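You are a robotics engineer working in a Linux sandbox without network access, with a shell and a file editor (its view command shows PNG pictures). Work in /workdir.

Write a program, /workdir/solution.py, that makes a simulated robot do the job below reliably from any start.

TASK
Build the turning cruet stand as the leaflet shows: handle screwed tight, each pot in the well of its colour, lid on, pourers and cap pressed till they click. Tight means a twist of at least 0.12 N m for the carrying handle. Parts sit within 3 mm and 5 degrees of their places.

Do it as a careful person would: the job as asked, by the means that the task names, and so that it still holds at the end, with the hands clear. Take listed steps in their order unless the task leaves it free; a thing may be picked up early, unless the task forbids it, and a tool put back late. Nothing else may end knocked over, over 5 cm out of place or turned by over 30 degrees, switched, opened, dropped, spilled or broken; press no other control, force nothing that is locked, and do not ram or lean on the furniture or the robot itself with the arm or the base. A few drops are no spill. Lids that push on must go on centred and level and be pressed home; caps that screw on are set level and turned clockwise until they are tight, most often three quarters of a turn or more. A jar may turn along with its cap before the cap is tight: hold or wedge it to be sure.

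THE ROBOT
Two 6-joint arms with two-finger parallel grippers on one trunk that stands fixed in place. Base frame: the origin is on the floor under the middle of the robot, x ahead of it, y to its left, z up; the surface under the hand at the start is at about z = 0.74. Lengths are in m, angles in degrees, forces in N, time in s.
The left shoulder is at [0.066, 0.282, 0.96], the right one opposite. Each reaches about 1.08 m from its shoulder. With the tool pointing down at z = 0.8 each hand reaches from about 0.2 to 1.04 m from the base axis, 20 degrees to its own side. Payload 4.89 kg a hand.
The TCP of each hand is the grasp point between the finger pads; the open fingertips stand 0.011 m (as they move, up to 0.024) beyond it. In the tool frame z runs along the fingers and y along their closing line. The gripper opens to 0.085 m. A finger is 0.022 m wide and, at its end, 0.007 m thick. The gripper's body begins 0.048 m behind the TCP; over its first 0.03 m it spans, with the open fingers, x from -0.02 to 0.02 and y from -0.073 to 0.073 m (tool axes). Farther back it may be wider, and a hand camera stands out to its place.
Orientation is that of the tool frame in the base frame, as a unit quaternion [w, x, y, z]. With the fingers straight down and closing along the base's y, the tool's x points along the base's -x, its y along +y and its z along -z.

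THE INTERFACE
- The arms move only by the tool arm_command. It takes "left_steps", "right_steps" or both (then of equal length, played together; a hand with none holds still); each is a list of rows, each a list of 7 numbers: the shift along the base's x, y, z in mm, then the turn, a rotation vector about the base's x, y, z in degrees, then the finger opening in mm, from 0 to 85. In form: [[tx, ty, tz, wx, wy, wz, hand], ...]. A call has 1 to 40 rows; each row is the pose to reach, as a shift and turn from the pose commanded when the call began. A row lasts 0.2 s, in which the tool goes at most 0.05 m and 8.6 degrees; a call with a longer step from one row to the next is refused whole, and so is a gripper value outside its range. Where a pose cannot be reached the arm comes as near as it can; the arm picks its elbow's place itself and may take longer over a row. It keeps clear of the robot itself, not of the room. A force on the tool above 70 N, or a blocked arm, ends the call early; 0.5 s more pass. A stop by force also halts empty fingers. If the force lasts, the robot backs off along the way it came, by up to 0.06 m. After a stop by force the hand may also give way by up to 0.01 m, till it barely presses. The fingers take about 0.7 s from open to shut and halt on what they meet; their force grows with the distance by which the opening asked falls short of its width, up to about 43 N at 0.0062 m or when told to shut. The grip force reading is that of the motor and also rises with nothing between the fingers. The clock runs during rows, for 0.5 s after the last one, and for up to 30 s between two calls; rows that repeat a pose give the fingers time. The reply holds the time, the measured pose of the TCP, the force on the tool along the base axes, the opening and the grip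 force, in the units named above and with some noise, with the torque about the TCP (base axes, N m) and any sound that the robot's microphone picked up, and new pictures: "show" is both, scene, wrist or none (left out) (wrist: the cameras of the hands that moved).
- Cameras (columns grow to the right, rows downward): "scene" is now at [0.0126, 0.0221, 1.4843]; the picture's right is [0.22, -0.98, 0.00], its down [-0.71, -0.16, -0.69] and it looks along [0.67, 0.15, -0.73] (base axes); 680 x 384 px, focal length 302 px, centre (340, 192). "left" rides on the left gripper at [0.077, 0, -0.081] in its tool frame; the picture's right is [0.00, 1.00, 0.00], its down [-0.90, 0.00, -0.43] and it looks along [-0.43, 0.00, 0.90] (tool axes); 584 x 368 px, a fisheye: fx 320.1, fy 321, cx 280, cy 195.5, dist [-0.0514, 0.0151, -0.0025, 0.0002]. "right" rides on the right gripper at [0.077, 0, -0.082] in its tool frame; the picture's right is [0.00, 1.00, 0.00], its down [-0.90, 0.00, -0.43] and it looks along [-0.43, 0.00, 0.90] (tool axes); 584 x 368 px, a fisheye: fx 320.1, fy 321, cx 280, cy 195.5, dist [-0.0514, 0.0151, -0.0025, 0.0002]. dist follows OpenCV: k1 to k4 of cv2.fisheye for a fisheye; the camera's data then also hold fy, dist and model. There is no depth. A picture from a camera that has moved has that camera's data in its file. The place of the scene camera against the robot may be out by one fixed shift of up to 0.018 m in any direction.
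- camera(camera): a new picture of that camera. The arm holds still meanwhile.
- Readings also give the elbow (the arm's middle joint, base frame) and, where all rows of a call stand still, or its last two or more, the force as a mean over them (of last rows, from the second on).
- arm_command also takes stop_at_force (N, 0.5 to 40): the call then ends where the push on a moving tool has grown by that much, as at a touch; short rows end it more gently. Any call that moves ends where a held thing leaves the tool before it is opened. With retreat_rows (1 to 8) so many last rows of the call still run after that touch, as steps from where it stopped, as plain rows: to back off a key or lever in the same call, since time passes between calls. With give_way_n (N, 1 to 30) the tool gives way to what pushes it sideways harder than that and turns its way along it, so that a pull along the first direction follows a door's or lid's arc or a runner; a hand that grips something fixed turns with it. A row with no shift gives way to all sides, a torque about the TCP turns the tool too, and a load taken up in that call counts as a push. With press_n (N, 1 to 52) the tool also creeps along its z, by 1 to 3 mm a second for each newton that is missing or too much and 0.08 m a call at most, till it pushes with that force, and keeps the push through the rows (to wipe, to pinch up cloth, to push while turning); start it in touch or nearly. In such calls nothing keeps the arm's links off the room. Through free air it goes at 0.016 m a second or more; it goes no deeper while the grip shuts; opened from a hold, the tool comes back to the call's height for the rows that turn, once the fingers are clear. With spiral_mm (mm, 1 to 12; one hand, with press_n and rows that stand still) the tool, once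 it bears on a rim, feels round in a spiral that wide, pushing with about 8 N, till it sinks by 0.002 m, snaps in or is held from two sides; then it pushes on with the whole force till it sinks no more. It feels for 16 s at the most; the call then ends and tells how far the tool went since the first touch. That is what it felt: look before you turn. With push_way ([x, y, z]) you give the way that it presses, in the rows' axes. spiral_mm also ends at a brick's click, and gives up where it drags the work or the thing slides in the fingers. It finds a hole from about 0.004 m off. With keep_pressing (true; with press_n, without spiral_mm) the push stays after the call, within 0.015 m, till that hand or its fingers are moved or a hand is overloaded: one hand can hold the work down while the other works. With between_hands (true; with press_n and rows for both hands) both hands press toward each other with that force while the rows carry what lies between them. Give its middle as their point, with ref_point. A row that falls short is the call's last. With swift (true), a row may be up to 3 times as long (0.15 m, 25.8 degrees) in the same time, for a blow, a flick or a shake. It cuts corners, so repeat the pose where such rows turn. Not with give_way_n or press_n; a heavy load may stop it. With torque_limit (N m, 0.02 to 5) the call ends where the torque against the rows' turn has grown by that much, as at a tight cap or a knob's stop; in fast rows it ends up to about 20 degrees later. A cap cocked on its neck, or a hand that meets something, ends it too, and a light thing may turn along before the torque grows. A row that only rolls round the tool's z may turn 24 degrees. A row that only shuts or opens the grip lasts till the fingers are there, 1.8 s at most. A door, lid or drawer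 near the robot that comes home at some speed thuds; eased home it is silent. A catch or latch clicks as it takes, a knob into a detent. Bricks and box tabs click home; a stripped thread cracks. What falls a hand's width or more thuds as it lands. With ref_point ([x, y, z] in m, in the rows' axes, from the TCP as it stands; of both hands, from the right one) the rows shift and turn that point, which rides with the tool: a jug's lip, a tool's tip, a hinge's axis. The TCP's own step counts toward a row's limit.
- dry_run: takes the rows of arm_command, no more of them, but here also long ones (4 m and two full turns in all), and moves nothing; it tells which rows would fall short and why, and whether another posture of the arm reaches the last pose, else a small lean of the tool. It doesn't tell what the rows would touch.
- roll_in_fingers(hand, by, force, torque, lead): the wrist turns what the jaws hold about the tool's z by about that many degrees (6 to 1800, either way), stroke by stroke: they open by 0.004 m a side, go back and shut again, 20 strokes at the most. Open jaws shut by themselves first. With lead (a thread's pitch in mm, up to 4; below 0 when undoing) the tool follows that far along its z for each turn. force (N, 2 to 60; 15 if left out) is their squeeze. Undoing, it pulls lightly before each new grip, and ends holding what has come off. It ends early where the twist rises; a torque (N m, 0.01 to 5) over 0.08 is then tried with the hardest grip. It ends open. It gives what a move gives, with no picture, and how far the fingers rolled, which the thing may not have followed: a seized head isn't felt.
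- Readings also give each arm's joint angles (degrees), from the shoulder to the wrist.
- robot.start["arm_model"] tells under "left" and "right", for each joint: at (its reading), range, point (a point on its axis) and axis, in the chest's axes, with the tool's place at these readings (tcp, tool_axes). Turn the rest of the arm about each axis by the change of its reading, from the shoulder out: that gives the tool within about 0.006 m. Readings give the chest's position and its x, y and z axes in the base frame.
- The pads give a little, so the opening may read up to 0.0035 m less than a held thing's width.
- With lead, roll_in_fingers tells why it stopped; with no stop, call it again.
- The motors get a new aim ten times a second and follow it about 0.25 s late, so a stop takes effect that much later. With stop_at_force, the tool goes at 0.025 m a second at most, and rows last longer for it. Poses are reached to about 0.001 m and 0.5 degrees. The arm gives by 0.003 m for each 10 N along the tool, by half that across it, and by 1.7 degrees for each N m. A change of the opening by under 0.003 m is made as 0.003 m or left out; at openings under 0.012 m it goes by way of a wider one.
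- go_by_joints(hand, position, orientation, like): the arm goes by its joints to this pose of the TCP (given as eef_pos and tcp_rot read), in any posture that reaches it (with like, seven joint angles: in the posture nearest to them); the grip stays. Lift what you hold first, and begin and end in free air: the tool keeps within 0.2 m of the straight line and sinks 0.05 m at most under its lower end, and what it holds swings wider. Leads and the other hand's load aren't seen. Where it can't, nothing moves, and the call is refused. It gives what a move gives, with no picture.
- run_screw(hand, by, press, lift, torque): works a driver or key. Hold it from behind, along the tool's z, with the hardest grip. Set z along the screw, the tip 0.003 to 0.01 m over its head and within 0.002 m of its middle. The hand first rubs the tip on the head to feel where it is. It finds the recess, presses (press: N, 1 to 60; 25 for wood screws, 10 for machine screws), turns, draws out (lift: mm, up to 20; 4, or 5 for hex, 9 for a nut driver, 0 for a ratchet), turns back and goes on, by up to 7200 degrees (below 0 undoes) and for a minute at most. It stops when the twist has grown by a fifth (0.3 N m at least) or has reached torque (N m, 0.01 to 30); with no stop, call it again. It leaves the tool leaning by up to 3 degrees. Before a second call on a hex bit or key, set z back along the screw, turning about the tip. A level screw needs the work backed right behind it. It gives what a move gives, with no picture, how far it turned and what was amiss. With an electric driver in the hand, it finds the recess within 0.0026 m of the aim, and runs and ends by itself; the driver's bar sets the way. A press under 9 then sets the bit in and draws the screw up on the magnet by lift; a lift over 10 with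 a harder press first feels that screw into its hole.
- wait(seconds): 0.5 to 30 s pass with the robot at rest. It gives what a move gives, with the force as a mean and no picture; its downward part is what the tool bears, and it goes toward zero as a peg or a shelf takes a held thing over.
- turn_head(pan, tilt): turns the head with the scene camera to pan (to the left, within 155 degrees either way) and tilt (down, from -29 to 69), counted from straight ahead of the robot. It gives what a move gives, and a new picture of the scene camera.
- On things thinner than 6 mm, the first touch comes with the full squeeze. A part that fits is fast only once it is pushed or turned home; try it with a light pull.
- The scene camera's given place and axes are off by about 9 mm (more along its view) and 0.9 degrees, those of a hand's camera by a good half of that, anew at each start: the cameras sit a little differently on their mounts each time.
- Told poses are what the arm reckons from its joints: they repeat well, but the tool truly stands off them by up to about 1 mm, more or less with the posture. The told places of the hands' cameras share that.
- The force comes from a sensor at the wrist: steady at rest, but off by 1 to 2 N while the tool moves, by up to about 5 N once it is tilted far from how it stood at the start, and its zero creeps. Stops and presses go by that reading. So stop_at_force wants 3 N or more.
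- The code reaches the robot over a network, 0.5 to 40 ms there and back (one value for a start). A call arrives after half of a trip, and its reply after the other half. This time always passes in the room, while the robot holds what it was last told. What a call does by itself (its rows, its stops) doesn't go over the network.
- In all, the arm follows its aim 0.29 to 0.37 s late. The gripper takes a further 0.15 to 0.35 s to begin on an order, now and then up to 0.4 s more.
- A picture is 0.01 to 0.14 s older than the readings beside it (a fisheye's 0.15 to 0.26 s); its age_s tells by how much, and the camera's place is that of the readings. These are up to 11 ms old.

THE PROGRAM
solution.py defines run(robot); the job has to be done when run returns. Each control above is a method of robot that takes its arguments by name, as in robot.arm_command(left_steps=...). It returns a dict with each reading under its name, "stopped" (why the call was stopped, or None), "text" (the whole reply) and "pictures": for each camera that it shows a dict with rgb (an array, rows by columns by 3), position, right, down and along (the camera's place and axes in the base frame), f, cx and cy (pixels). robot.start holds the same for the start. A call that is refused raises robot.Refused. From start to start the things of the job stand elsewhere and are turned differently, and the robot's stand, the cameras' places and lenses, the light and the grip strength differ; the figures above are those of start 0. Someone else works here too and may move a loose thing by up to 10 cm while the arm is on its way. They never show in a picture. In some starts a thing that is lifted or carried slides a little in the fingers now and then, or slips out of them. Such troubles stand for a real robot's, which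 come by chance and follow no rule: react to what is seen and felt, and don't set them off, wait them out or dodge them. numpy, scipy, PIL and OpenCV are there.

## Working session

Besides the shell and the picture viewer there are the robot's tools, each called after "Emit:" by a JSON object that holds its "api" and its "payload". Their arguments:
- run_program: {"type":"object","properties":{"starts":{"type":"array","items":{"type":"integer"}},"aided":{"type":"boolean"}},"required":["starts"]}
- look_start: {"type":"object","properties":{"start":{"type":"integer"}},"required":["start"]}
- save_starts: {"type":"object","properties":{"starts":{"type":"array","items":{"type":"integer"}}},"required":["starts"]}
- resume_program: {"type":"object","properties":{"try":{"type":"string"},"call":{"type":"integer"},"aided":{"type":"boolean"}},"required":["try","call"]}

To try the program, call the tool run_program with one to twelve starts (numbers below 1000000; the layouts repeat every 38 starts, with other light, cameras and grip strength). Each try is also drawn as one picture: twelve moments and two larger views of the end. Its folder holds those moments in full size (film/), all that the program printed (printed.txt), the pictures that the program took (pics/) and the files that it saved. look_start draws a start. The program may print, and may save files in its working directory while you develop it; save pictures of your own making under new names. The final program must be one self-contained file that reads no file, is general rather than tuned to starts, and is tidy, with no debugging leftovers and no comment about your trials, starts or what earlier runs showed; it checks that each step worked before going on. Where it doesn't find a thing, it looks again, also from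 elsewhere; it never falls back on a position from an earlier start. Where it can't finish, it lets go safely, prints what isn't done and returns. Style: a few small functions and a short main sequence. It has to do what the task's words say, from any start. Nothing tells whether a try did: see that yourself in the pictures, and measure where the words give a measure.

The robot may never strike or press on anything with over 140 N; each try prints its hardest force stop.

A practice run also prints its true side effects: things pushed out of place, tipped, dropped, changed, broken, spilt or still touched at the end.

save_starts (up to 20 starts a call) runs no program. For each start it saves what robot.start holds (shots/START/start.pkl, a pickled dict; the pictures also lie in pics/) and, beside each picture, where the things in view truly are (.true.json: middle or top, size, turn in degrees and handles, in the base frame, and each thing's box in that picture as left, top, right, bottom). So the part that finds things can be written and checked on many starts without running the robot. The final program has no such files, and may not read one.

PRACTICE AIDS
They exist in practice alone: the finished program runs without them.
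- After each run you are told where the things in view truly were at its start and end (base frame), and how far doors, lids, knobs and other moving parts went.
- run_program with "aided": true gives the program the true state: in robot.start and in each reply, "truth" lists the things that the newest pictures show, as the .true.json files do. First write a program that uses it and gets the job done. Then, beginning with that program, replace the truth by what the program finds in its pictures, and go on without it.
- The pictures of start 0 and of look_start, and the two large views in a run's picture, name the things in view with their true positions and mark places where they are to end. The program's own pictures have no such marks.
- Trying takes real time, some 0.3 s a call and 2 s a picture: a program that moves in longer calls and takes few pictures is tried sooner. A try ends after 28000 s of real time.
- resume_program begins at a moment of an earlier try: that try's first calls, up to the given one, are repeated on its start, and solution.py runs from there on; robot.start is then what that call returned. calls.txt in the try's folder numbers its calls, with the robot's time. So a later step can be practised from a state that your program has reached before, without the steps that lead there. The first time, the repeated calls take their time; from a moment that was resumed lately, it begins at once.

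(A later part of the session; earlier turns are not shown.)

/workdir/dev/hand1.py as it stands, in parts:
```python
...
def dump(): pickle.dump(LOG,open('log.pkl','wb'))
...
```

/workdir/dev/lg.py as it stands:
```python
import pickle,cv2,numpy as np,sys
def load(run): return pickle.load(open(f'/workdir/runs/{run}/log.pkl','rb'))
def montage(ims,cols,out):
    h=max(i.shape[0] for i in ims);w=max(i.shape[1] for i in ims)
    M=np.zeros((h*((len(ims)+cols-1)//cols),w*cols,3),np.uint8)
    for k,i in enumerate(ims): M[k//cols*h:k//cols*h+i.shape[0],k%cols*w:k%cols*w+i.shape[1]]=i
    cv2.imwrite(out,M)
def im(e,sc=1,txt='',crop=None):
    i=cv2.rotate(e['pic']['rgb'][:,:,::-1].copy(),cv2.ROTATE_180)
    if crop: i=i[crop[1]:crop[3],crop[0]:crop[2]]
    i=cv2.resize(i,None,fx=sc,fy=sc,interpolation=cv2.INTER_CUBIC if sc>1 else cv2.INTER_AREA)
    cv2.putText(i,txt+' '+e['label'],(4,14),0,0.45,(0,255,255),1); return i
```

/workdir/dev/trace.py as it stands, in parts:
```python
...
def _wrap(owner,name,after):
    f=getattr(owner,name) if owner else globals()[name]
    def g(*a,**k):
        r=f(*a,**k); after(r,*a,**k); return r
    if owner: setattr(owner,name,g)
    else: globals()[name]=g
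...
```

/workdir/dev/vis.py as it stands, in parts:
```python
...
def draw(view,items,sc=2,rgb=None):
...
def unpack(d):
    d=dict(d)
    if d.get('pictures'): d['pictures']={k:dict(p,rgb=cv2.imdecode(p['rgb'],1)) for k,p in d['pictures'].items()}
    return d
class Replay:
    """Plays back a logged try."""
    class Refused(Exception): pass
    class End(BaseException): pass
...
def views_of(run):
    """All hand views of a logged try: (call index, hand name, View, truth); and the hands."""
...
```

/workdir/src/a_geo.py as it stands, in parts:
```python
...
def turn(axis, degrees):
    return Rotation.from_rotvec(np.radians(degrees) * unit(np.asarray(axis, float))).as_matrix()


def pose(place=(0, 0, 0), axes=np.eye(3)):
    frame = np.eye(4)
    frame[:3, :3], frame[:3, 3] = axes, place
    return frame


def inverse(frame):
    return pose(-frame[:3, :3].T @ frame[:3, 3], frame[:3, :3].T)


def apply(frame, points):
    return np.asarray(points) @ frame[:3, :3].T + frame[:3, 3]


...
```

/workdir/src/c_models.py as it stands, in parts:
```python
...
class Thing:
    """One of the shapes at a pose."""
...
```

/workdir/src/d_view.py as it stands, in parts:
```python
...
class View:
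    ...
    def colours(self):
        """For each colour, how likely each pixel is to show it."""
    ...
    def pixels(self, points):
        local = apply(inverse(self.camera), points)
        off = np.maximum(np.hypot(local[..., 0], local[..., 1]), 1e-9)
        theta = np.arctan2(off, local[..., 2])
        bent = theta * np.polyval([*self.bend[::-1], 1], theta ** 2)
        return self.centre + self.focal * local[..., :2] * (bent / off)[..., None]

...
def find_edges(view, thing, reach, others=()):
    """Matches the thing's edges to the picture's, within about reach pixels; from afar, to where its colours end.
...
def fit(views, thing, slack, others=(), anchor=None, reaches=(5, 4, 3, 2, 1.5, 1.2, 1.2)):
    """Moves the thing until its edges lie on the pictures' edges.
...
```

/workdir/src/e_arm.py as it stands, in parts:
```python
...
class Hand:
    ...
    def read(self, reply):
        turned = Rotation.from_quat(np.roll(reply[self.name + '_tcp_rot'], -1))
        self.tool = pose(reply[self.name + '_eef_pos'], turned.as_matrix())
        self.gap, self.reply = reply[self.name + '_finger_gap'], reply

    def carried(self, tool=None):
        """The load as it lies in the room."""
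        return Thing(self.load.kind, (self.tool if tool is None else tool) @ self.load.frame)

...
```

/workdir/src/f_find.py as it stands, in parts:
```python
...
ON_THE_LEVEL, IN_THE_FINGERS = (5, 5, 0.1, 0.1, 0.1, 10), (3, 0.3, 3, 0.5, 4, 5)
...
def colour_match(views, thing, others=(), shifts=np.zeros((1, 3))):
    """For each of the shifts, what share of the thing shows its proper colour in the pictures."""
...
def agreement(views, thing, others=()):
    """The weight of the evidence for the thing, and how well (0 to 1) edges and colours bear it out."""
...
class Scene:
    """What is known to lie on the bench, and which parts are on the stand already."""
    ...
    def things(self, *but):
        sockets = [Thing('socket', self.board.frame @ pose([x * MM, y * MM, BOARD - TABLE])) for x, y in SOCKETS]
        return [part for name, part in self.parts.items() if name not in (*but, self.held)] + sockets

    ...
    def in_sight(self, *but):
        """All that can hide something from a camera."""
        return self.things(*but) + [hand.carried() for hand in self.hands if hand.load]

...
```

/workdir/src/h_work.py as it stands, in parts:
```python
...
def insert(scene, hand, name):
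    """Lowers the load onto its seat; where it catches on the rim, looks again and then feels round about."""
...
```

```bash
cd /workdir; head -150 runs/015_start24/trace.txt | cut -c1-200
```

```text
stock turntable:[629.1, 426.0, 771.8]/0 err[0.1, -0.0, -0.2]/0 foot:[675.3, 138.0, 792.5]/0 err[0.3, 0.0, -0.5]/0 soy:[693.3, 17.0, 791.0]/0 err[0.3, -0.0, -0.0]/0 vinegar:[719.9, -157.1, 791.0]/0 err
[21 t48] grasp ring left slant 0 lean 0 open 68.0 w 52.0 tilt None
  track ring 25 True 51 0.72 [551.0, 121.1, 757.0]  err[0.0, 0.1, -0.0]/0
  feel 26 left 0 err [0.1, 0.2, -0.1] F [0.6, 0.0, 1.0]
  shut gap 50.8 err [0.1, 0.2, 0.1] F [0.6, 0.4, 1.6]
  load 31 36 0.65 moved [0.4, 0.2, 0.4] 0.1  err[0.1, 0.2, -0.3]/0
  track foot 31 True 34 0.65 [675.2, 138.2, 792.5]  err[0.2, 0.2, -0.5]/0
  track foot 31 True 34 0.65 [675.1, 138.2, 792.5]  err[0.1, 0.2, -0.5]/0
  feel 32 left 3.7 err [0.3, -0.4, 0.0] F [0.0, 0.1, 1.0]
  track ring 35 True 30 0.58 [675.4, 137.8, 777.0]  err[-0.6, -0.2, 0.0]/0
[37 t112] grasp soy left slant 0 lean 0 open 60.0 w 44.0 tilt 0
  track soy 40 True 31 0.38 [693.0, 17.5, 791.0]  err[0.0, 0.5, -0.0]/0
  feel 41 left 0 err [0.2, -0.4, 0.2] F [0.4, 0.6, 0.1]
  shut gap 43.6 err [-0.0, -0.6, 0.4] F [0.4, 0.1, 0.5]
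  load 46 18 0.37 moved [0.6, 0.3, -0.1] 0.4  err[-0.3, 0.8, 0.5]/0
  feel 47 left 4.7 err [0.0, -0.5, 0.0] F [0.0, 0.4, 1.0]
  track soy 50 True 27 0.37 [745.1, -22.2, 791.0]  err[0.1, 0.8, -0.0]/0
[52 t135] grasp holder left slant 0 lean 0 open 48.0 w 32.0 tilt 0
  track holder 55 True 49 0.51 [794.2, 160.2, 781.5]  err[0.2, 0.2, 0.5]/0
  feel 56 left 0 err [0.4, -0.8, -0.0] F [0.9, -0.2, 0.6]
  shut gap 31.2 err [0.4, -0.8, 0.1] F [0.8, -0.3, 1.3]
  load 61 22 0.42 moved [0.1, 0.2, 0.7] 0.6  err[1.0, 0.5, -0.1]/1
  feel 62 left 3.6 err [0.2, -0.8, 0.0] F [0.6, 0.0, 1.4]
  track holder 65 True 49 0.51 [744.8, 297.1, 781.5]  err[-0.2, 0.1, 0.5]/0
[67 t159] grasp pourer 2 left slant 40 lean 50 open 41.0 w 25.0 tilt 0
  track pourer 2 70 True 19 0.48 [812.8, 98.4, 764.4]  err[-0.2, -0.6, -0.6]/0
  feel 71 left 0 err [0.4, -1.1, 0.2] F [0.7, -0.2, 0.8]
  shut gap 24.4 err [0.4, -1.1, 0.1] F [0.4, -0.4, 0.7]
  load 76 12 0.31 moved [-0.5, 0.2, -0.5] 0.9  err[0.2, 0.2, -0.7]/1
  feel 77 left 3.7 err [0.5, -0.7, 0.0] F [-1.2, 0.6, 1.1]
  track pourer 2 80 True 29 0.49 [525.7, 57.8, 770.0]  err[0.7, 0.8, -0.0]/0
[82 t190] grasp turntable left slant 0 lean 0 open 48.0 w 32.0 tilt None
  track turntable 85 True 138 0.45 [629.2, 426.4, 771.8]  err[0.2, 0.4, -0.2]/0
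  feel 86 left 0 err [0.6, -1.2, 0.2] F [1.2, -0.2, 0.7]
  shut gap 31.2 err [0.6, -1.2, 0.2] F [0.7, -0.1, 0.5]
  load 91 94 0.43 moved [0.7, 0.3, -0.2] 0.1  err[-0.0, 0.6, 0.8]/0
  feel 92 left 4.7 err [0.5, -0.5, 0.0] F [-0.2, 0.1, 1.5]
  track turntable 95 True 155 0.47 [676.0, 137.8, 801.8]  err[0.0, 0.8, -0.2]/0
[97 t219] grasp handle left slant 44 lean 40 open 46.0 w 30.0 tilt 0
  track handle 100 True 34 0.55 [480.9, 265.4, 764.5]  err[-0.1, 0.4, 0.5]/0
[102 t231] grasp handle left slant 44 lean 40 open 46.0 w 30.0 tilt 0
  track handle 105 True 35 0.55 [481.1, 265.4, 764.5]  err[0.1, 0.4, 0.5]/0
  feel 106 left 0 err [0.4, -0.7, -0.0] F [1.2, 1.2, 0.2]
  shut gap 29.6 err [0.5, -0.8, 0.1] F [2.0, 1.4, 0.2]
  load 111 21 0.42 moved [1.5, -0.1, -1.1] 0.9  err[-2.3, 0.6, 0.5]/-0
  feel 112 left 4.7 err [0.8, -1.0, 0.0] F [-1.1, 1.8, -0.4]
  track handle 115 True 30 0.44 [628.2, 357.3, 794.0]  err[0.2, 0.3, -0.0]/0
[117 t260] grasp handle left slant 0 lean 0 open 46.0 w 30.0 tilt None
  track handle 120 True 8 0.29 [628.4, 357.5, 794.0]  err[0.4, 0.5, -0.0]/0
  feel 121 left 0 err [0.5, -1.0, 0.0] F [0.3, -0.4, 0.5]
  shut gap 30.0 err [0.5, -1.0, 0.1] F [0.0, -0.6, 0.7]
  load 126 25 0.52 moved [0.3, 0.5, 1.3] 0.9  err[0.8, -0.2, -1.0]/0
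  track turntable 126 True 178 0.50 [675.9, 137.8, 801.8]  err[-0.1, 0.8, -0.2]/0
  track foot 126 True 12 0.64 [674.7, 137.8, 792.5]  err[-0.3, -0.2, -0.5]/0
  feel 127 left 7.3 err [0.6, -0.8, 0.0] F [-0.1, -0.8, -0.4]
  load 129 28 0.53 moved [0.0, 0.3, 0.5] 0.8  err[0.4, 0.3, -2.0]/1
  track turntable 129 True 184 0.51 [675.7, 137.6, 801.8]  err[-0.3, 0.6, -0.2]/0
  track foot 129 True 7 0.44 [674.5, 137.4, 792.5]  err[-0.5, -0.6, -0.5]/0
  feel 130 left 2.8 err [1.3, 0.8, 0.0] F [1.6, 2.2, 0.1]
  screwed [674.6, 138.1, 907.2] ['time_s: 403.7', 'fingers rolled: 691.0', 'strokes: 7', 'stopped: the twist at the wrist rose to the torque asked for']
  track handle 135 True 23 0.40 [674.9, 138.3, 864.0]  err[-0.1, 0.3, -1.0]/0
[137 t408] grasp holder left slant 0 lean 0 open 48.0 w 32.0 tilt None
  track holder 140 True 47 0.50 [745.0, 297.2, 781.5]  err[-0.0, 0.2, 0.5]/0
  feel 141 left 0 err [-0.3, -0.2, -0.1] F [0.0, 0.0, 0.8]
  shut gap 31.6 err [-0.3, -0.2, 0.1] F [0.3, -0.5, 1.4]
  load 146 21 0.41 moved [-0.2, 0.3, 0.7] 0.2  err[0.1, 0.6, -0.6]/0
  track turntable 146 True 78 0.53 [675.7, 137.8, 801.9]  err[-0.3, 0.8, -0.1]/0
  track turntable 146 True 79 0.53 [675.7, 137.8, 801.9]  err[-0.3, 0.8, -0.1]/0
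  feel 147 left 3.5 err [0.5, -0.3, 0.0] F [0.4, 0.6, 2.5]
  track holder 150 True 38 0.46 [621.0, 125.4, 818.6]  err[0.0, 0.4, 0.6]/0
[152 t434] grasp pot left slant 0 lean 0 open 64.0 w 48.0 tilt None
  track pot 155 False -1 0.00 [557.8, -175.0, 773.0]  err[41.8, -41.0, -0.0]/0
  search pot 155 True ([516.8, -134.1, 773.0], 180, ' err[0.8, -0.1, -0.0]/180')
  unreachable right hand would fall short: row 2, 3, 4 (row 2: the arm would meet the other arm; short by 0.03 m and 3.0 degrees; no clear posture reaches the last pose from here; it does with the too
  unreachable right hand would fall short: row 3, 4, 5 (row 3: the arm would meet the other arm; short by 0.079 m and 10.0 degrees; no clear posture reaches the last pose from here; it does with the t
  unreachable right hand would fall short: row 3, 4 (row 3: the arm would meet the other arm; short by 0.139 m and 17.0 degrees; no clear posture reaches the last pose from here; it does with the tool
  unreachable right hand would fall short: row 2, 3, 4 (row 2: the arm would meet the other arm; short by 0.031 m and 3.0 degrees; no clear posture reaches the last pose from here; it does with the to
  unreachable right hand would fall short: row 3, 4, 5 (row 3: the arm would meet the other arm; short by 0.12 m and 17.0 degrees; no clear posture reaches the last pose from here)
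  unreachable right hand would fall short: row 3, 4 (row 3: the arm would meet the other arm; short by 0.074 m and 10.0 degrees; no clear posture reaches the last pose from here; it does with the tool
  unreachable right hand would fall short: row 2, 3, 4 (row 2: the arm would meet the other arm; short by 0.066 m and 7.0 degrees; no clear posture reaches the last pose from here; it does with the to
  unreachable right hand would fall short: row 2, 3, 4 (row 2: the arm would meet the other arm; short by 0.029 m and 3.0 degrees; no clear posture reaches the last pose from here; it does with the to
  unreachable right hand would fall short: row 3, 4 (row 3: the arm would meet the other arm; short by 0.148 m and 14.0 degrees; no clear posture reaches the last pose from here; it does with the tool
  unreachable right hand would fall short: row 2, 3, 4, 5 (row 2: the arm would meet the other arm; short by 0.038 m and 6.0 degrees; no clear posture reaches the last pose from here)
  unreachable right hand would fall short: row 2, 3, 4 (row 2: the arm would meet the other arm; short by 0.064 m and 7.0 degrees; no clear posture reaches the last pose from here; it does with the to
  unreachable right hand would fall short: row 4 (row 4: the arm would meet the other arm; short by 0.038 m and 0.0 degrees; no clear posture reaches the last pose from here; it does with the tool tur
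  unreachable right hand would fall short: row 3, 4, 5 (row 3: the arm would meet the other arm; short by 0.106 m and 14.0 degrees; no clear posture reaches the last pose from here)
  unreachable right hand would fall short: row 3, 4 (row 3: the arm would meet the other arm; short by 0.149 m and 14.0 degrees; no clear posture reaches the last pose from here; it does with the tool
  unreachable right hand would fall short: row 3, 4 (row 3: the arm would meet the other arm; short by 0.097 m and 10.0 degrees; no clear posture reaches the last pose from here; it does with the tool
  unreachable right hand would fall short: row 2, 3, 4 (row 2: the arm would meet the other arm; short by 0.031 m and 4.0 degrees; no clear posture reaches the last pose from here; it does with the to
[173 t442] grasp pot left slant 40 lean 140 open 64.0 w 48.0 tilt 90
  track pot 176 True 37 0.59 [515.7, -134.0, 773.0]  err[-0.3, 0.0, -0.0]/180
  feel 177 left 0 err [0.7, -0.4, 0.0] F [1.7, -0.2, 1.3]
  shut gap 48.0 err [1.0, -0.4, -0.8] F [1.1, -1.0, 2.1]
  load 182 25 0.59 moved [1.3, 0.2, -0.6] 1.1  err[0.2, 0.8, -0.4]/0
  feel 183 left 3.9 err [0.4, -0.3, 0.0] F [-0.3, 0.9, 1.5]
  track pot 186 True 28 0.51 [522.4, -186.3, 776.0]  err[-0.6, 0.7, -0.0]/0
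[188 t475] grasp pot right slant 50 lean 40 open 64.0 w 48.0 tilt 0
  track pot 192 True 34 0.41 [523.0, -186.9, 776.0]  err[-0.0, 0.1, -0.0]/0
  feel 193 left 0 err [-0.3, -0.3, -0.3] F [1.3, -2.4, -0.1]
  shut gap 47.6 err [-0.3, -0.4, -0.2] F [1.1, -2.6, -0.1]
  load 198 21 0.48 moved [-0.2, 0.0, 4.3] 8.9  err[3.1, -0.6, -3.2]/-170
  feel 199 left 4.2 err [-0.1, -0.2, 0.0] F [-1.3, 0.1, -0.1]
  track pot 202 True 43 0.44 [525.5, -183.4, 773.0]  err[-0.5, -0.4, 0.0]/-180
  unreachable left hand would fall short: row 5 (row 5: the arm would meet the other arm; short by 0.028 m and 0.0 degrees; no clear posture reaches the last pose from here; it does with the tool turn
  unreachable left hand would fall short: row 5 (row 5: the arm would meet the other arm; short by 0.028 m and 0.0 degrees; no clear posture reaches the last pose from here; it does with the tool turn
  unreachable left hand would fall short: row 5 (row 5: the arm would meet the other arm; short by 0.027 m and 0.0 degrees; no clear posture reaches the last pose from here; it does with the tool turn
  unreachable left hand would fall short: row 5 (row 5: the arm would meet the other arm; short by 0.028 m and 0.0 degrees; no clear posture reaches the last pose from here; it does with the tool turn
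  unreachable left hand would fall short: row 5 (row 5: the arm would meet the other arm; short by 0.027 m and 0.0 degrees; no clear posture reaches the last pose from here; it does with the tool turn
  unreachable left hand would fall short: row 5 (row 5: the arm would meet the other arm; short by 0.028 m and 0.0 degrees; no clear posture reaches the last pose from here; it does with the tool turn
  unreachable left hand would fall short: row 5 (row 5: the arm would meet the other arm; short by 0.025 m and 0.0 degrees; no clear posture reaches the last pose from here; it does with the tool turn
  unreachable left hand would fall short: row 5 (row 5: the arm would meet the other arm; short by 0.027 m and 0.0 degrees; no clear posture reaches the last pose from here; it does with the tool turn
  unreachable left hand would fall short: row 5 (row 5: the arm would meet the other arm; short by 0.024 m and 0.0 degrees; no clear posture reaches the last pose from here; it does with the tool turn
  unreachable left hand would fall short: row 5 (row 5: the arm would meet the other arm; short by 0.025 m and 0.0 degrees; no clear posture reaches the last pose from here; it does with the tool turn
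  unreachable left hand would fall short: row 5 (row 5: the arm would meet the other arm; short by 0.023 m and 0.0 degrees; no clear posture reaches the last pose from here; it does with the tool turn
  unreachable left hand would fall short: row 6 (row 6: the arm would meet the other arm; short by 0.024 m and 0.0 degrees; no clear posture reaches the last pose from here; it does with the tool turn
  unreachable left hand would fall short: row 5 (row 5: the arm would meet the other arm; short by 0.02 m and 0.0 degrees; no clear posture reaches the last pose from here; it does with the tool turne
  unreachable left hand would fall short: row 6 (row 6: the arm would meet the other arm; short by 0.023 m and 0.0 degrees; no clear posture reaches the last pose from here; it does with the tool turn
  unreachable left hand would fall short: row 5 (row 5: the arm would meet the other arm; short by 0.018 m and 0.0 degrees; no clear posture reaches the last pose from here; it does with the tool turn
  unreachable left hand would fall short: row 7 (row 7: the arm would meet the other arm; short by 0.021 m and 0.0 degrees; no clear posture reaches the last pose from here; it does with the tool turn
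  unreachable left hand would fall short: row 5 (row 5: the arm would meet the other arm; short by 0.018 m and 0.0 degrees; no clear posture reaches the last pose from here; it does with the tool turn
  unreachable left hand would fall short: row 7 (row 7: the arm would meet the other arm; short by 0.021 m and 0.0 degrees; no clear posture reaches the last pose from here; it does with the tool turn
  unreachable left hand would fall short: row 5 (row 5: the arm would meet the other arm; short by 0.02 m and 0.0 degrees; no clear posture reaches the last pose from here; it does with the tool turne
  unreachable left hand would fall short: row 5 (row 5: the arm would meet the other arm; short by 0.025 m and 0.0 degrees; no clear posture reaches the last pose from here; it does with the tool turn
  unreachable left hand would fall short: row 5 (row 5: the arm would meet the other arm; short by 0.025 m and 0.0 degrees; no clear posture reaches the last pose from here; it does with the tool turn
  unreachable left hand would fall short: row 7, 8 (row 7: joint 6 at its end (1 is at the shoulder); short by 0.011 m and 37.0 degrees; no clear posture reaches the last pose from here; it does with 
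  unreachable left hand would fall short: row 5 (row 5: the arm would meet the other arm; short by 0.02 m and 0.0 degrees; no clear posture reaches the last pose from here; it does with the tool turne
  unreachable left hand would fall short: row 5 (row 5: the arm would meet the other arm; short by 0.024 m and 0.0 degrees; no clear posture reaches the last pose from here; it does with the tool turn
  unreachable left hand would fall short: row 5 (row 5: the arm would meet the other arm; short by 0.025 m and 0.0 degrees; no clear posture reaches the last pose from here; it does with the tool turn
  unreachable left hand would fall short: row 7, 8 (row 7: joint 6 at its end (1 is at the shoulder); short by 0.006 m and 22.0 degrees; no clear posture reaches the last pose from here; it does with 
  unreachable left hand would fall short: row 5 (row 5: the arm would meet the other arm; short by 0.023 m and 0.0 degrees; no clear posture reaches the last pose from here; it does with the tool turn
  unreachable left hand would fall short: row 5 (row 5: the arm would meet the other arm; short by 0.024 m and 0.0 degrees; no clear posture reaches the last pose from here; it does with the tool turn
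  unreachable left hand would fall short: row 5 (row 5: the arm would meet the other arm; short by 0.021 m and 0.0 degrees; no clear posture reaches the last pose from here; it does with the tool turn
  unreachable left hand would fall short: row 5 (row 5: the arm would meet the other arm; short by 0.024 m and 0.0 degrees; no clear posture reaches the last pose from here; it does with the tool turn
[233 t510] grasp pot None
[234 t510] grasp pourer right slant 42 lean 50 open 41.0 w 25.0 tilt 0
  track pourer 237 True 19 0.45 [664.9, -143.1, 764.5]  err[-0.1, -0.1, 0.5]/0
  feel 238 left 0 err [-0.1, 0.1, 0.0] F [-0.6, 0.2, 1.4]
  shut gap 24.8 err [-0.0, 0.2, 0.1] F [-0.6, 0.2, 1.6]
  load 243 18 0.47 moved [0.0, 0.2, 0.7] 0.5  err[-0.3, -0.6, -0.2]/1
  feel 244 left 4.3 err [0.2, -0.5, 0.0] F [-1.3, -0.3, -1.0]
  track pourer 247 True 25 0.48 [505.0, 157.4, 770.0]  err[-0.0, -0.6, -0.0]/0
  unreachable left hand would fall short: row 4, 5 (row 4: the arm would meet the other arm; short by 0.035 m and 2.0 degrees; no clear posture reaches the last pose from here; it does with the tool t
  unreachable left hand would fall short: row 4, 5 (row 4: the arm would meet the other arm; short by 0.035 m and 3.0 degrees; no clear posture reaches the last pose from here; it does with the tool t
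  unreachable left hand would fall short: row 4, 5 (row 4: the arm would meet the other arm; short by 0.034 m and 1.0 degrees; no clear posture reaches the last pose from here; it does with the tool t
  unreachable left hand would fall short: row 4, 5 (row 4: the arm would meet the other arm; short by 0.036 m and 4.0 degrees; no clear posture reaches the last pose from here; it does with the tool t
  unreachable left hand would fall short: row 4, 5 (row 4: the arm would meet the other arm; short by 0.033 m and 0.0 degrees; no clear posture reaches the last pose from here; it does with the tool t
  unreachable left hand would fall short: row 4, 5 (row 4: the arm would meet the other arm; short by 0.036 m and 5.0 degrees; no clear posture reaches the last pose from here; it does with the tool t
  unreachable left hand would fall short: row 3, 4, 5 (row 3: the arm would meet the other arm; short by 0.006 m and 0.0 degrees; no clear posture reaches the last pose from here; it does with the too
  unreachable left hand would fall short: row 4, 5 (row 4: the arm would meet the other arm; short by 0.036 m and 6.0 degrees; no clear posture reaches the last pose from here; it does with the tool t
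  unreachable left hand would fall short: row 3, 4, 5 (row 3: the arm would meet the other arm; short by 0.022 m and 1.0 degrees; no clear posture reaches the last pose from here; it does with the too
```

View /workdir/runs/015_start24/film.png

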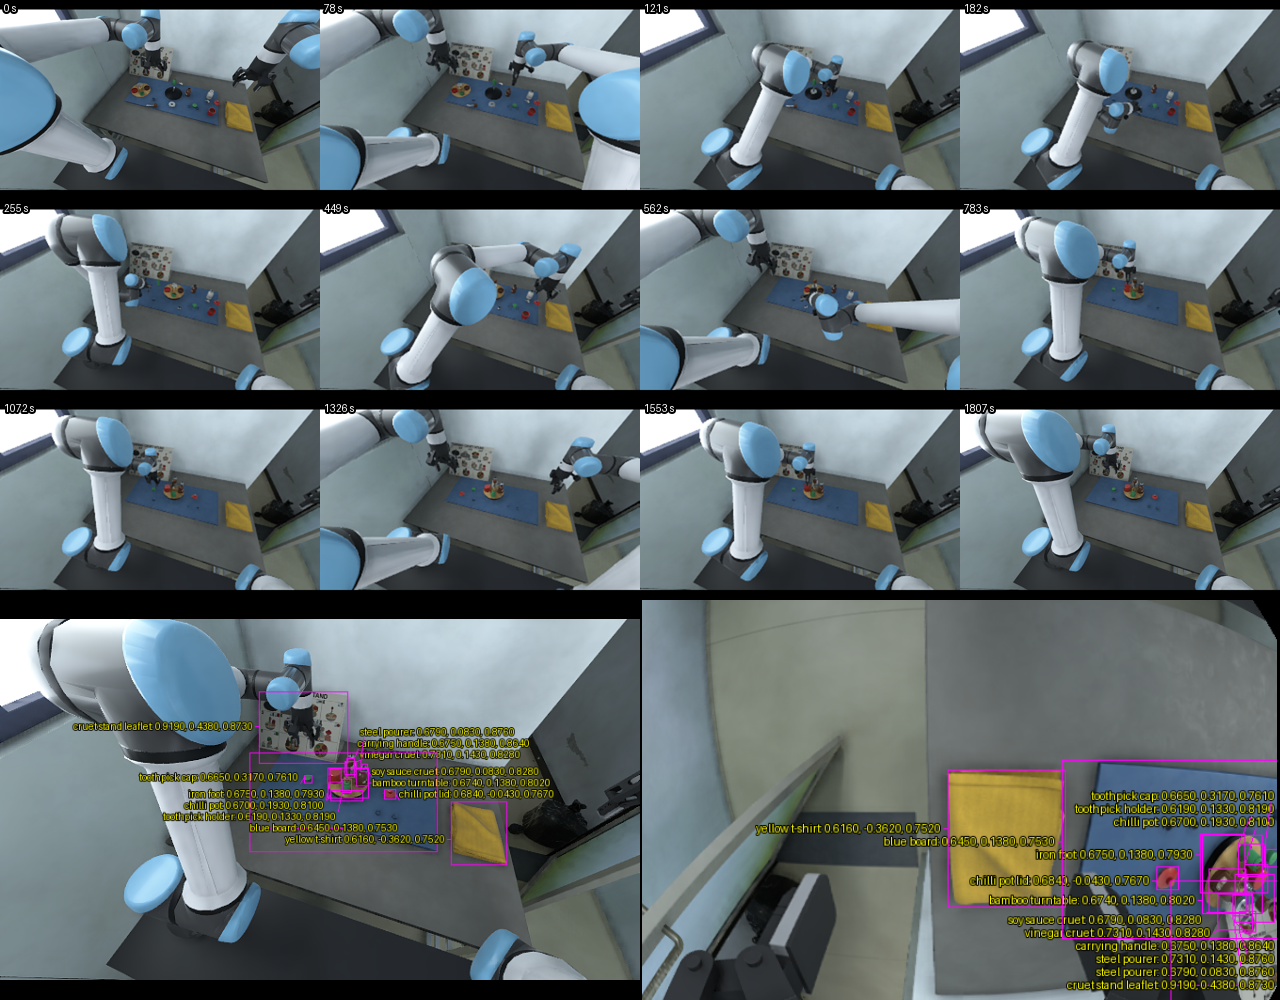

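```bash
cd /workdir; cat >> dev/trace.py <<'E'
_FITS=[]
def _keep(what,V,t,others):
    _FITS.append(dict(what=what,ks=[v.k for v in V],mounts={v.hand.name:v.hand.mount for v in V},kind=t.kind,frame=t.frame.copy(),others=[(o.kind,o.frame.copy()) for o in others]))
_wrap(Scene,'track',lambda r,S,V,n: _keep('track',V,S.parts[n],S.in_sight(n)))
_wrap(Scene,'search',lambda r,S,V,n: r and _keep('search',V,S.parts[n],S.in_sight(n)))
_wrap(Scene,'locate_load',lambda r,S,v,h: _keep('load',[v],h.carried(),S.things()))
_wrap(Scene,'take_stock',lambda r,S,V: _FITS.append(dict(what='scene',ks=[],board=S.board.frame,leaflet=S.leaflet.frame,cloth=S.cloth)))
_run0=run
def run(robot):
    import pickle
    try: _run0(robot)
    finally: pickle.dump(_FITS,open('fits.pkl','wb'))
E
cat > dev/replay.py <<'E'
"""replay.py run [upto]: plays the current sources against a logged try (in its folder)."""
import sys,os
from vis import *
run_=sys.argv[1]; r=Replay(run_); upto=int(sys.argv[2]) if len(sys.argv)>2 else 10**6
r._all=r.log[:upto]
class R(Replay):
    def __init__(s): s.all=r._all; s.start=r.start; s.log=s.all[:1]
    def __getattr__(s,name):
        def call(**kw):
            k=len(s.log)
            if k>=len(s.all) or s.all[k][0]!=name: raise Replay.End(k)
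            s.log.append(s.all[k]); d=s.all[k][2]
            if 'refused' in d: raise s.Refused(d['refused'])
            return unpack(d)
        return call
os.makedirs('/tmp/replay',exist_ok=True); os.chdir('/tmp/replay'); exec(open('/workdir/dev/trace.py').read())
try: run(R())
except Replay.End as e: print('ended at',e)
E
cat > dev/fits.py <<'E'
from vis import *
class Try:
    def __init__(s,run):
        s.run=run; V,s.H=views_of(run); s.V={v.k:v for v in V}; s.fits=pickle.load(open(f'/workdir/runs/{run}/fits.pkl','rb'))
        s.meta=next(f for f in s.fits if f['what']=='scene'); s.fits=[f for f in s.fits if f['what']!='scene']
    def get(s,f):
        for n,m in f['mounts'].items(): s.H[n].mount=m
        return [s.V[k] for k in f['ks']],Thing(f['kind'],f['frame']),[Thing(*o) for o in f['others']]
    def at(s,k,kind=None): return [f for f in s.fits if f['ks']==[k] and kind in (None,f['kind'])][-1]
    def scene(s,others=()):
        S=Scene(list(s.H.values()),Thing('board',s.meta['board'])); S.leaflet.frame=s.meta['leaflet']; S.cloth=s.meta['cloth']
        S.parts={f'{o.kind} {i+5}':o for i,o in enumerate(others) if o.kind!='socket'}; return S
def crop(v,t,others=(),sc=3,half=75,plain=False,rgb=None):
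    c=v.pixels(t.middle); c=np.clip(c,half,v.size-half).astype(int); i=draw(v,[] if plain else [t],sc,rgb); i=cv2.rotate(i,cv2.ROTATE_180)
    return cv2.rotate(i[(c[1]-half)*sc:(c[1]+half)*sc,(c[0]-half)*sc:(c[0]+half)*sc],cv2.ROTATE_180)
if __name__=='__main__':
    T=Try(sys.argv[1]); ims=[]
    for a in sys.argv[2:]:
        k,*kind=a.split(':'); V,t,o=T.get(T.at(int(k),*kind)); v=V[0]; g=np.uint8(255*np.clip(v.light/np.percentile(v.light,99),0,1)**(1/2.2))
        sh=v.colours[t.shape.colour]; ims+=[crop(v,t,plain=True,sc=2,half=100,rgb=g),crop(v,t,sc=2,half=100,rgb=g),crop(v,t,plain=True,sc=2,half=100,rgb=np.uint8(np.dstack([np.clip(sh,0,1)*255]*3)))]
    montage(ims,3 if len(ims)<=9 else 6,'/tmp/m.png')
E
cd dev; python replay.py 015_start24 250; cp /tmp/replay/fits.pkl ../runs/015_start24/; python fits.py 015_start24 155 176 202 120 76 40 46 146:holder
```

```text
ended at 250
```

View /tmp/m.png

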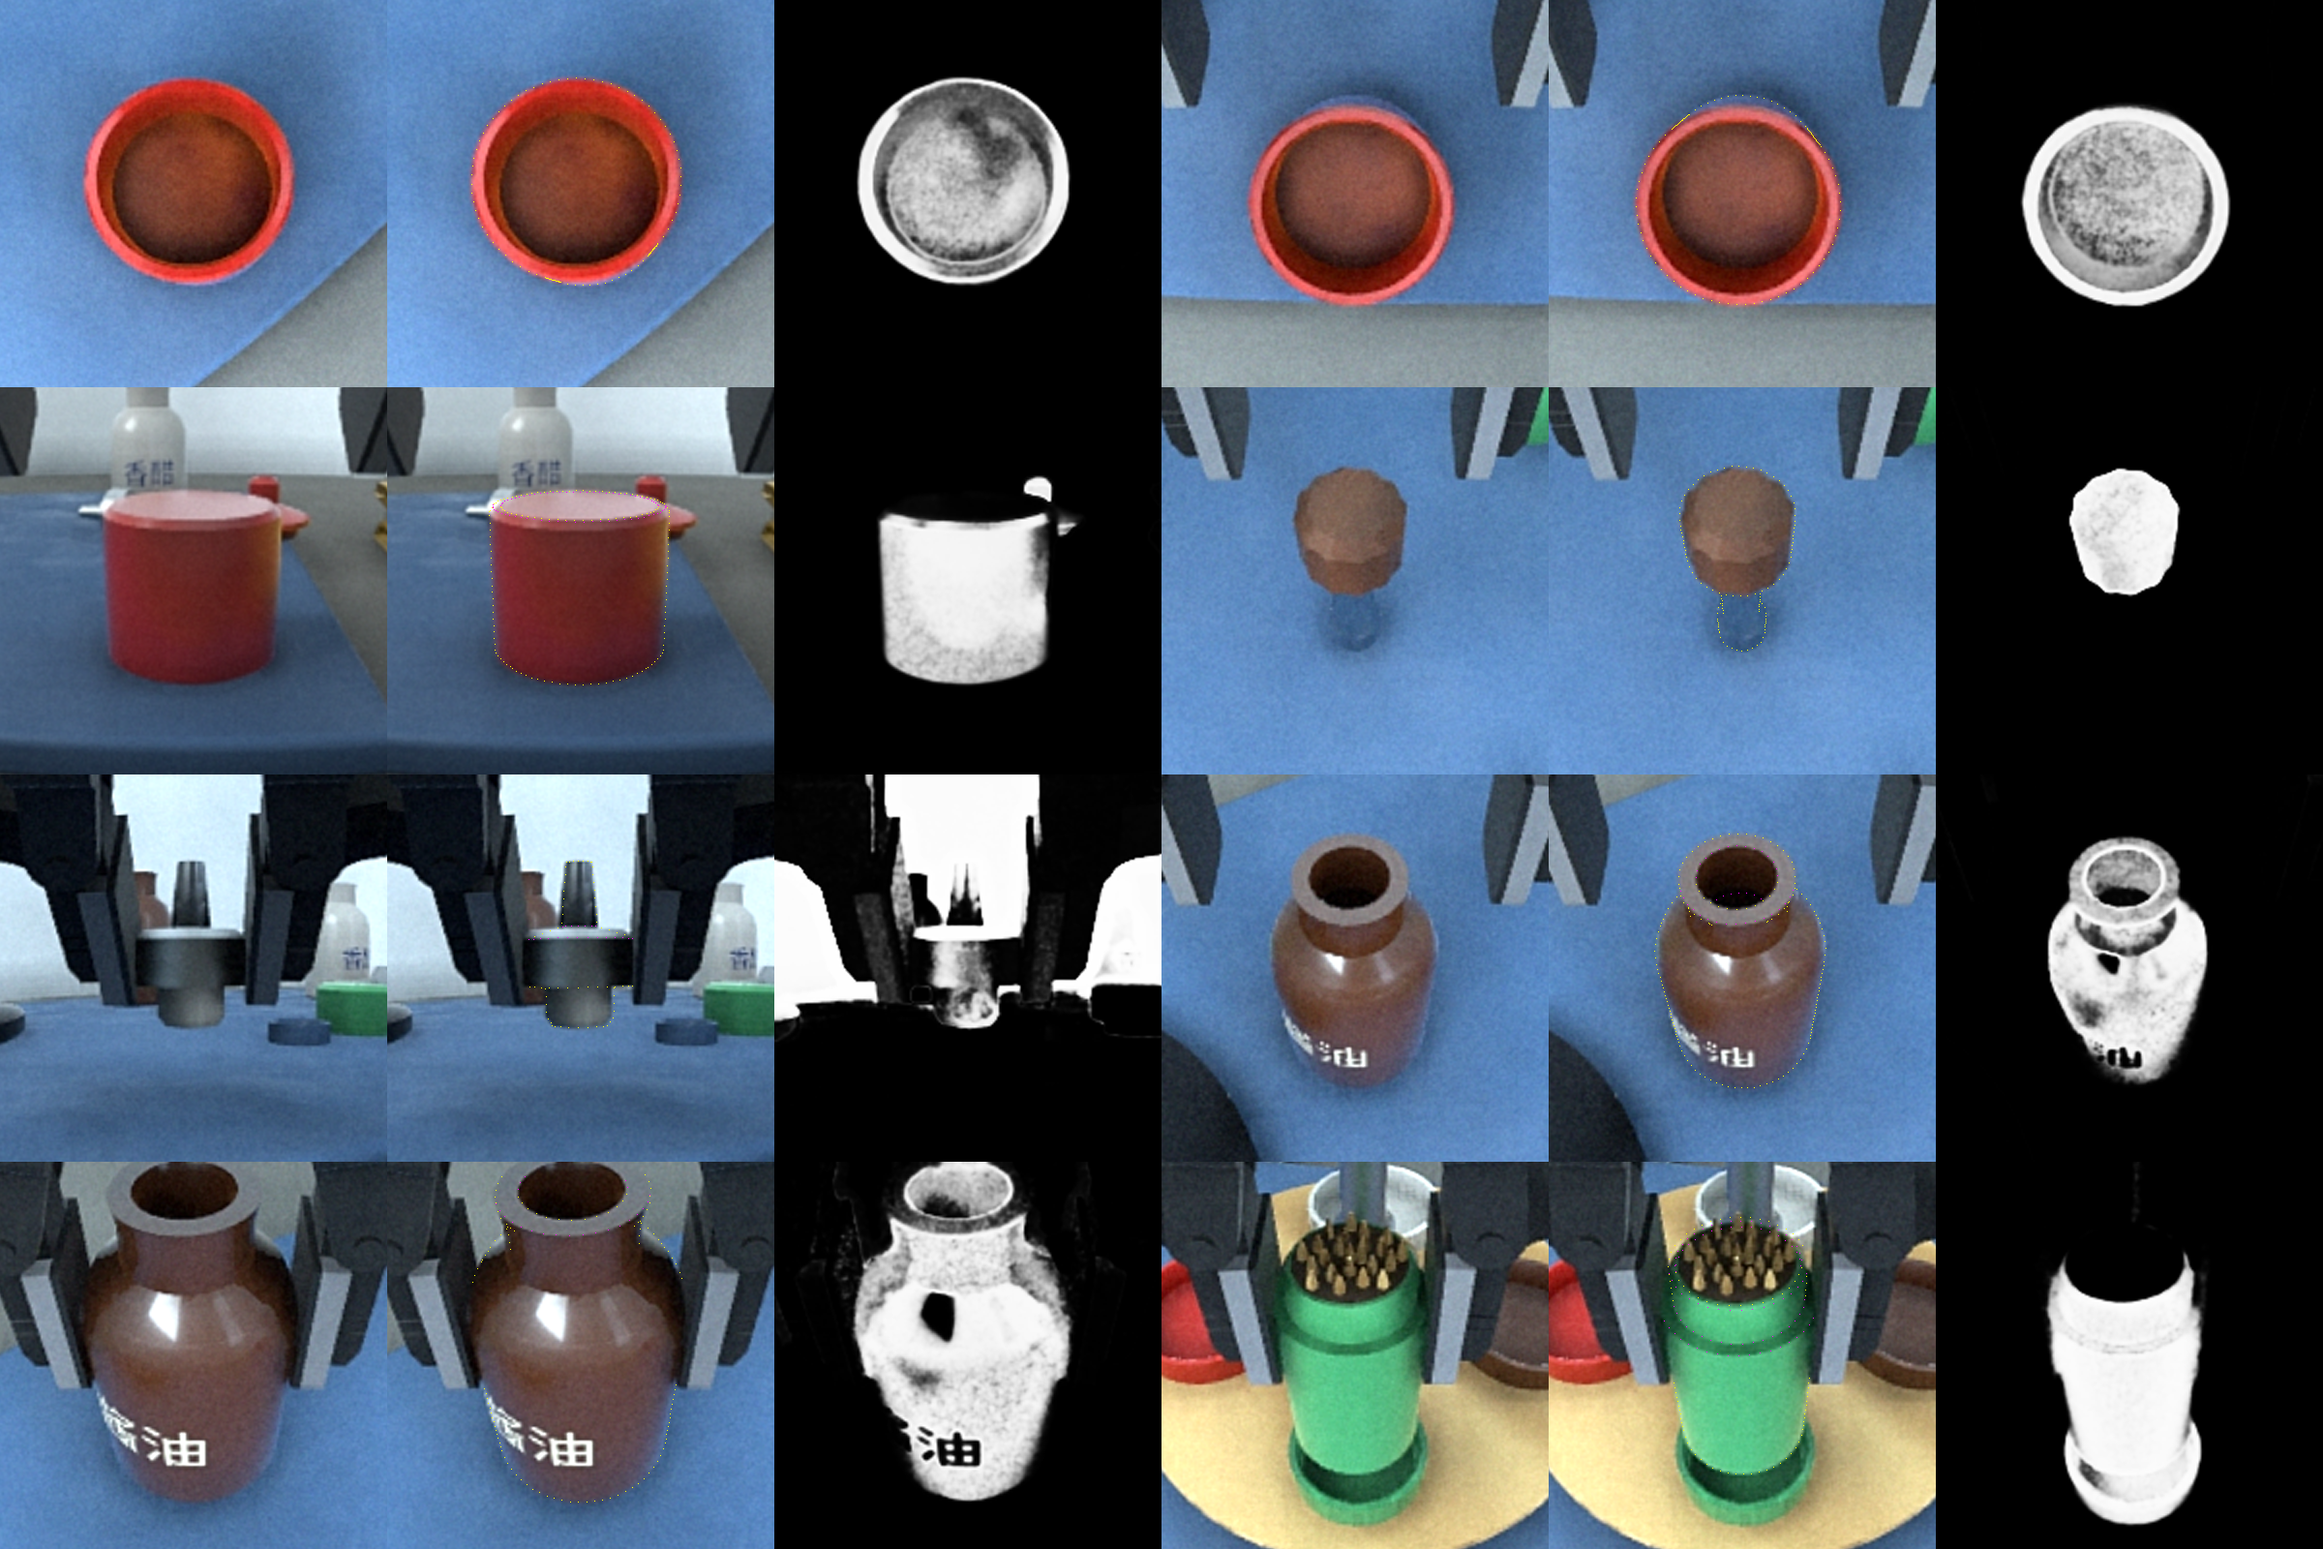

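```bash
cd /workdir/dev; cat > /tmp/a.py <<'E'
import sys; sys.path.insert(0,'/workdir/dev')
from fits import *
T=Try('015_start24'); ims=[]
for k in (155,176,202):
    V,t,o=T.get(T.at(k,'pot')); v=V[0]
    for tilt in (0,180):
        A=turn(X,tilt); p=Thing('pot',pose(t.middle-A@t.shape.middle,A)); fit(V,p,ON_THE_LEVEL,o,reaches=(2,1.5,1.2))
        P,R,m,w=find_edges(v,p,1.5,o); L=apply(inverse(p.frame),P); r=np.hypot(L[:,0],L[:,1]); key=np.round(np.c_[r,L[:,2]]*1000,1)
        print(k,tilt,np.round(agreement(V,p,o),2),colour_match(V,p,o).round(2),[(tuple(u.tolist()),int(s.sum()),round(float(np.mean(m[s])),2),round(float(np.mean(w[s])),2)) for u in np.unique(key,axis=0) if (s:=(key==u).all(1)).sum()>5])
        if not tilt: g=np.uint8(255*np.clip(v.light/np.percentile(v.light,99),0,1)**(1/2.2)); ims.append(crop(v,p,sc=4,half=70,rgb=g))
montage(ims,3,'/tmp/m.png')
E
python /tmp/a.py; grep -n "joint 6" ../runs/015_start24/trace.txt | head -3 | cut -c1-250; python - <<'E'
import sys; sys.path.insert(0,'/workdir/dev')
from vis import *
L=load('015_start24'); J=[]
for k,(n,kw,d) in enumerate(L):
    if n=='dry_run' and 'joint 6' in d['text']: print(k,d['text'][:330]); print(np.round(kw['left_steps'])); print(last); break
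    if 'left_joint angles' in d: last=d['left_joint angles']
print([j['range'] for j in L[0][2]['arm_model']['left']['joints']] if 'joints' in L[0][2]['arm_model']['left'] else L[0][2]['arm_model']['left'])
print([j['range'] for j in L[0][2]['arm_model']['right']['joints']] if 'joints' in L[0][2]['arm_model']['left'] else '')
for k in range(129,136): print(k,L[k][0],L[k][2].get('left_joint angles'),L[k][2].get('left_eef_pos'),L[k][2].get('left_finger_gap'))
E
```

```text
155 0 [28.77  0.34] [0.65] [((21.0, 25.0), 49, 1.16, 0.42), ((21.0, 42.0), 65, 0.72, 0.55), ((23.0, 42.0), 72, 1.44, 0.5), ((24.0, 2.0), 14, -1.5, 1.0), ((24.0, 40.6), 58, -0.35, 1.0)]
155 180 [37.85  0.58] [0.66] [((24.0, 2.0), 58, -0.08, 1.0), ((24.0, 40.6), 14, -1.52, 1.0)]
176 0 [42.75  0.41] [0.73] [((21.0, 25.0), 46, 1.1, 0.41), ((21.0, 42.0), 65, 0.26, 0.65), ((23.0, 42.0), 72, 1.41, 0.5), ((24.0, 2.0), 19, -0.36, 0.7), ((24.0, 40.6), 53, -0.07, 1.0)]
176 180 [37.64  0.6 ] [0.71] [((24.0, 2.0), 53, 0.13, 1.0), ((24.0, 40.6), 19, -0.28, 0.72)]
202 0 [43.35  0.45] [0.67] [((21.0, 42.0), 65, 0.24, 0.71), ((22.0, 0.0), 22, 0.19, 1.0), ((23.0, 42.0), 72, 0.25, 0.73), ((24.0, 2.0), 11, -0.5, 0.99)]
202 180 [40.37  0.6 ] [0.68] [((22.0, 0.0), 33, 0.01, 1.0), ((23.0, 42.0), 25, 0.07, 1.0), ((24.0, 40.6), 8, -0.54, 0.96)]
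125:  unreachable left hand would fall short: row 7, 8 (row 7: joint 6 at its end (1 is at the shoulder); short by 0.011 m and 37.0 degrees; no clear posture reaches the last pose from here; it does with the tool turne
129:  unreachable left hand would fall short: row 7, 8 (row 7: joint 6 at its end (1 is at the shoulder); short by 0.006 m and 22.0 degrees; no clear posture reaches the last pose from here; it does with the tool turne
225 left hand would fall short: row 7, 8 (row 7: joint 6 at its end (1 is at the shoulder); short by 0.011 m and 37.0 degrees; no clear posture reaches the last pose from here; it does with the tool turned by [-15.0, 2.0, 0.0] degrees about the base axes)
[[   8.  -42.  -21.    0.    0.  -15.   64.]
 [  24. -125.  -64.    0.    0.  -44.   64.]
 [  41. -209. -106.    0.    0.  -73.   64.]
 [  57. -293. -149.    0.    0. -102.   64.]
 [  73. -376. -191.    0.    0. -131.   64.]
 [  89. -460. -233.   -0.    0. -160.   64.]
 [ 105. -543. -276.    0.   -0.  171.   64.]
 [ 105. -543. -321.    0.   -0.  171.   64.]]
[-11.7, -20.9, 0.0, 110.2, 89.3, 90.3, -11.9]
{'at': [5.99, -2.88, 0.0, 103.6, 100.73, 90.0, 5.98], 'range': [[-170.0, 170.0], [-95.0, 112.0], [0.0, 0.0], [2.0, 164.0], [-66.0, 273.0], [-170.0, 170.0], [-175.0, 175.0]], 'point': [[0.06, 0.42, 0.0], [0.0456, 0.2828, 0.0], [0.0456, 0.2828, 0.0], [0.038, 0.4153, 0.4245], [0.4211, 0.3751, 0.3516], [0.4078, 0.2488, 0.3516], [0.5073, 0.2383, 0.2516]], 'axis': [[0.0, 0.0, -1.0], [0.1044, 0.9945, 0.0], [0.0, 0.0, 0.0], [0.1044, 0.9945, 0.0], [-0.1044, -0.9945, 0.0], [0.9945, -0.1044, 0.0002], [-0.0002, 0.0001, 1.0]], 'slides': [False, False, False, False, False, False, False], 'tcp': [0.5073, 0.2383, 0.1096], 'tool_axes': [[-1.0, 0.0002, -0.0002], [0.0002, 1.0, -0.0001], [0.0002, -0.0001, -1.0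]]}

129 camera None None None
130 arm_command [13.0, 29.1, 0.0, 88.2, 119.1, 89.4, -2.5] [0.6749, 0.1382, 0.9121] 0.03
131 roll_in_fingers [13.0, 29.3, 0.0, 88.4, 119.3, 89.3, -1.9] [0.6747, 0.138, 0.9094] 0.0448
132 roll_in_fingers [13.0, 29.3, 0.0, 88.9, 120.2, 89.3, -0.2] [0.6746, 0.1381, 0.9072] 0.0444
133 arm_command [13.0, 29.3, 0.0, 88.9, 120.2, 89.3, -0.2] [0.6746, 0.1381, 0.9072] 0.0416
134 arm_command [12.9, 26.5, 0.0, 86.0, 114.5, 89.3, -0.3] [0.6732, 0.1389, 0.952] 0.0416
135 camera None None None
```

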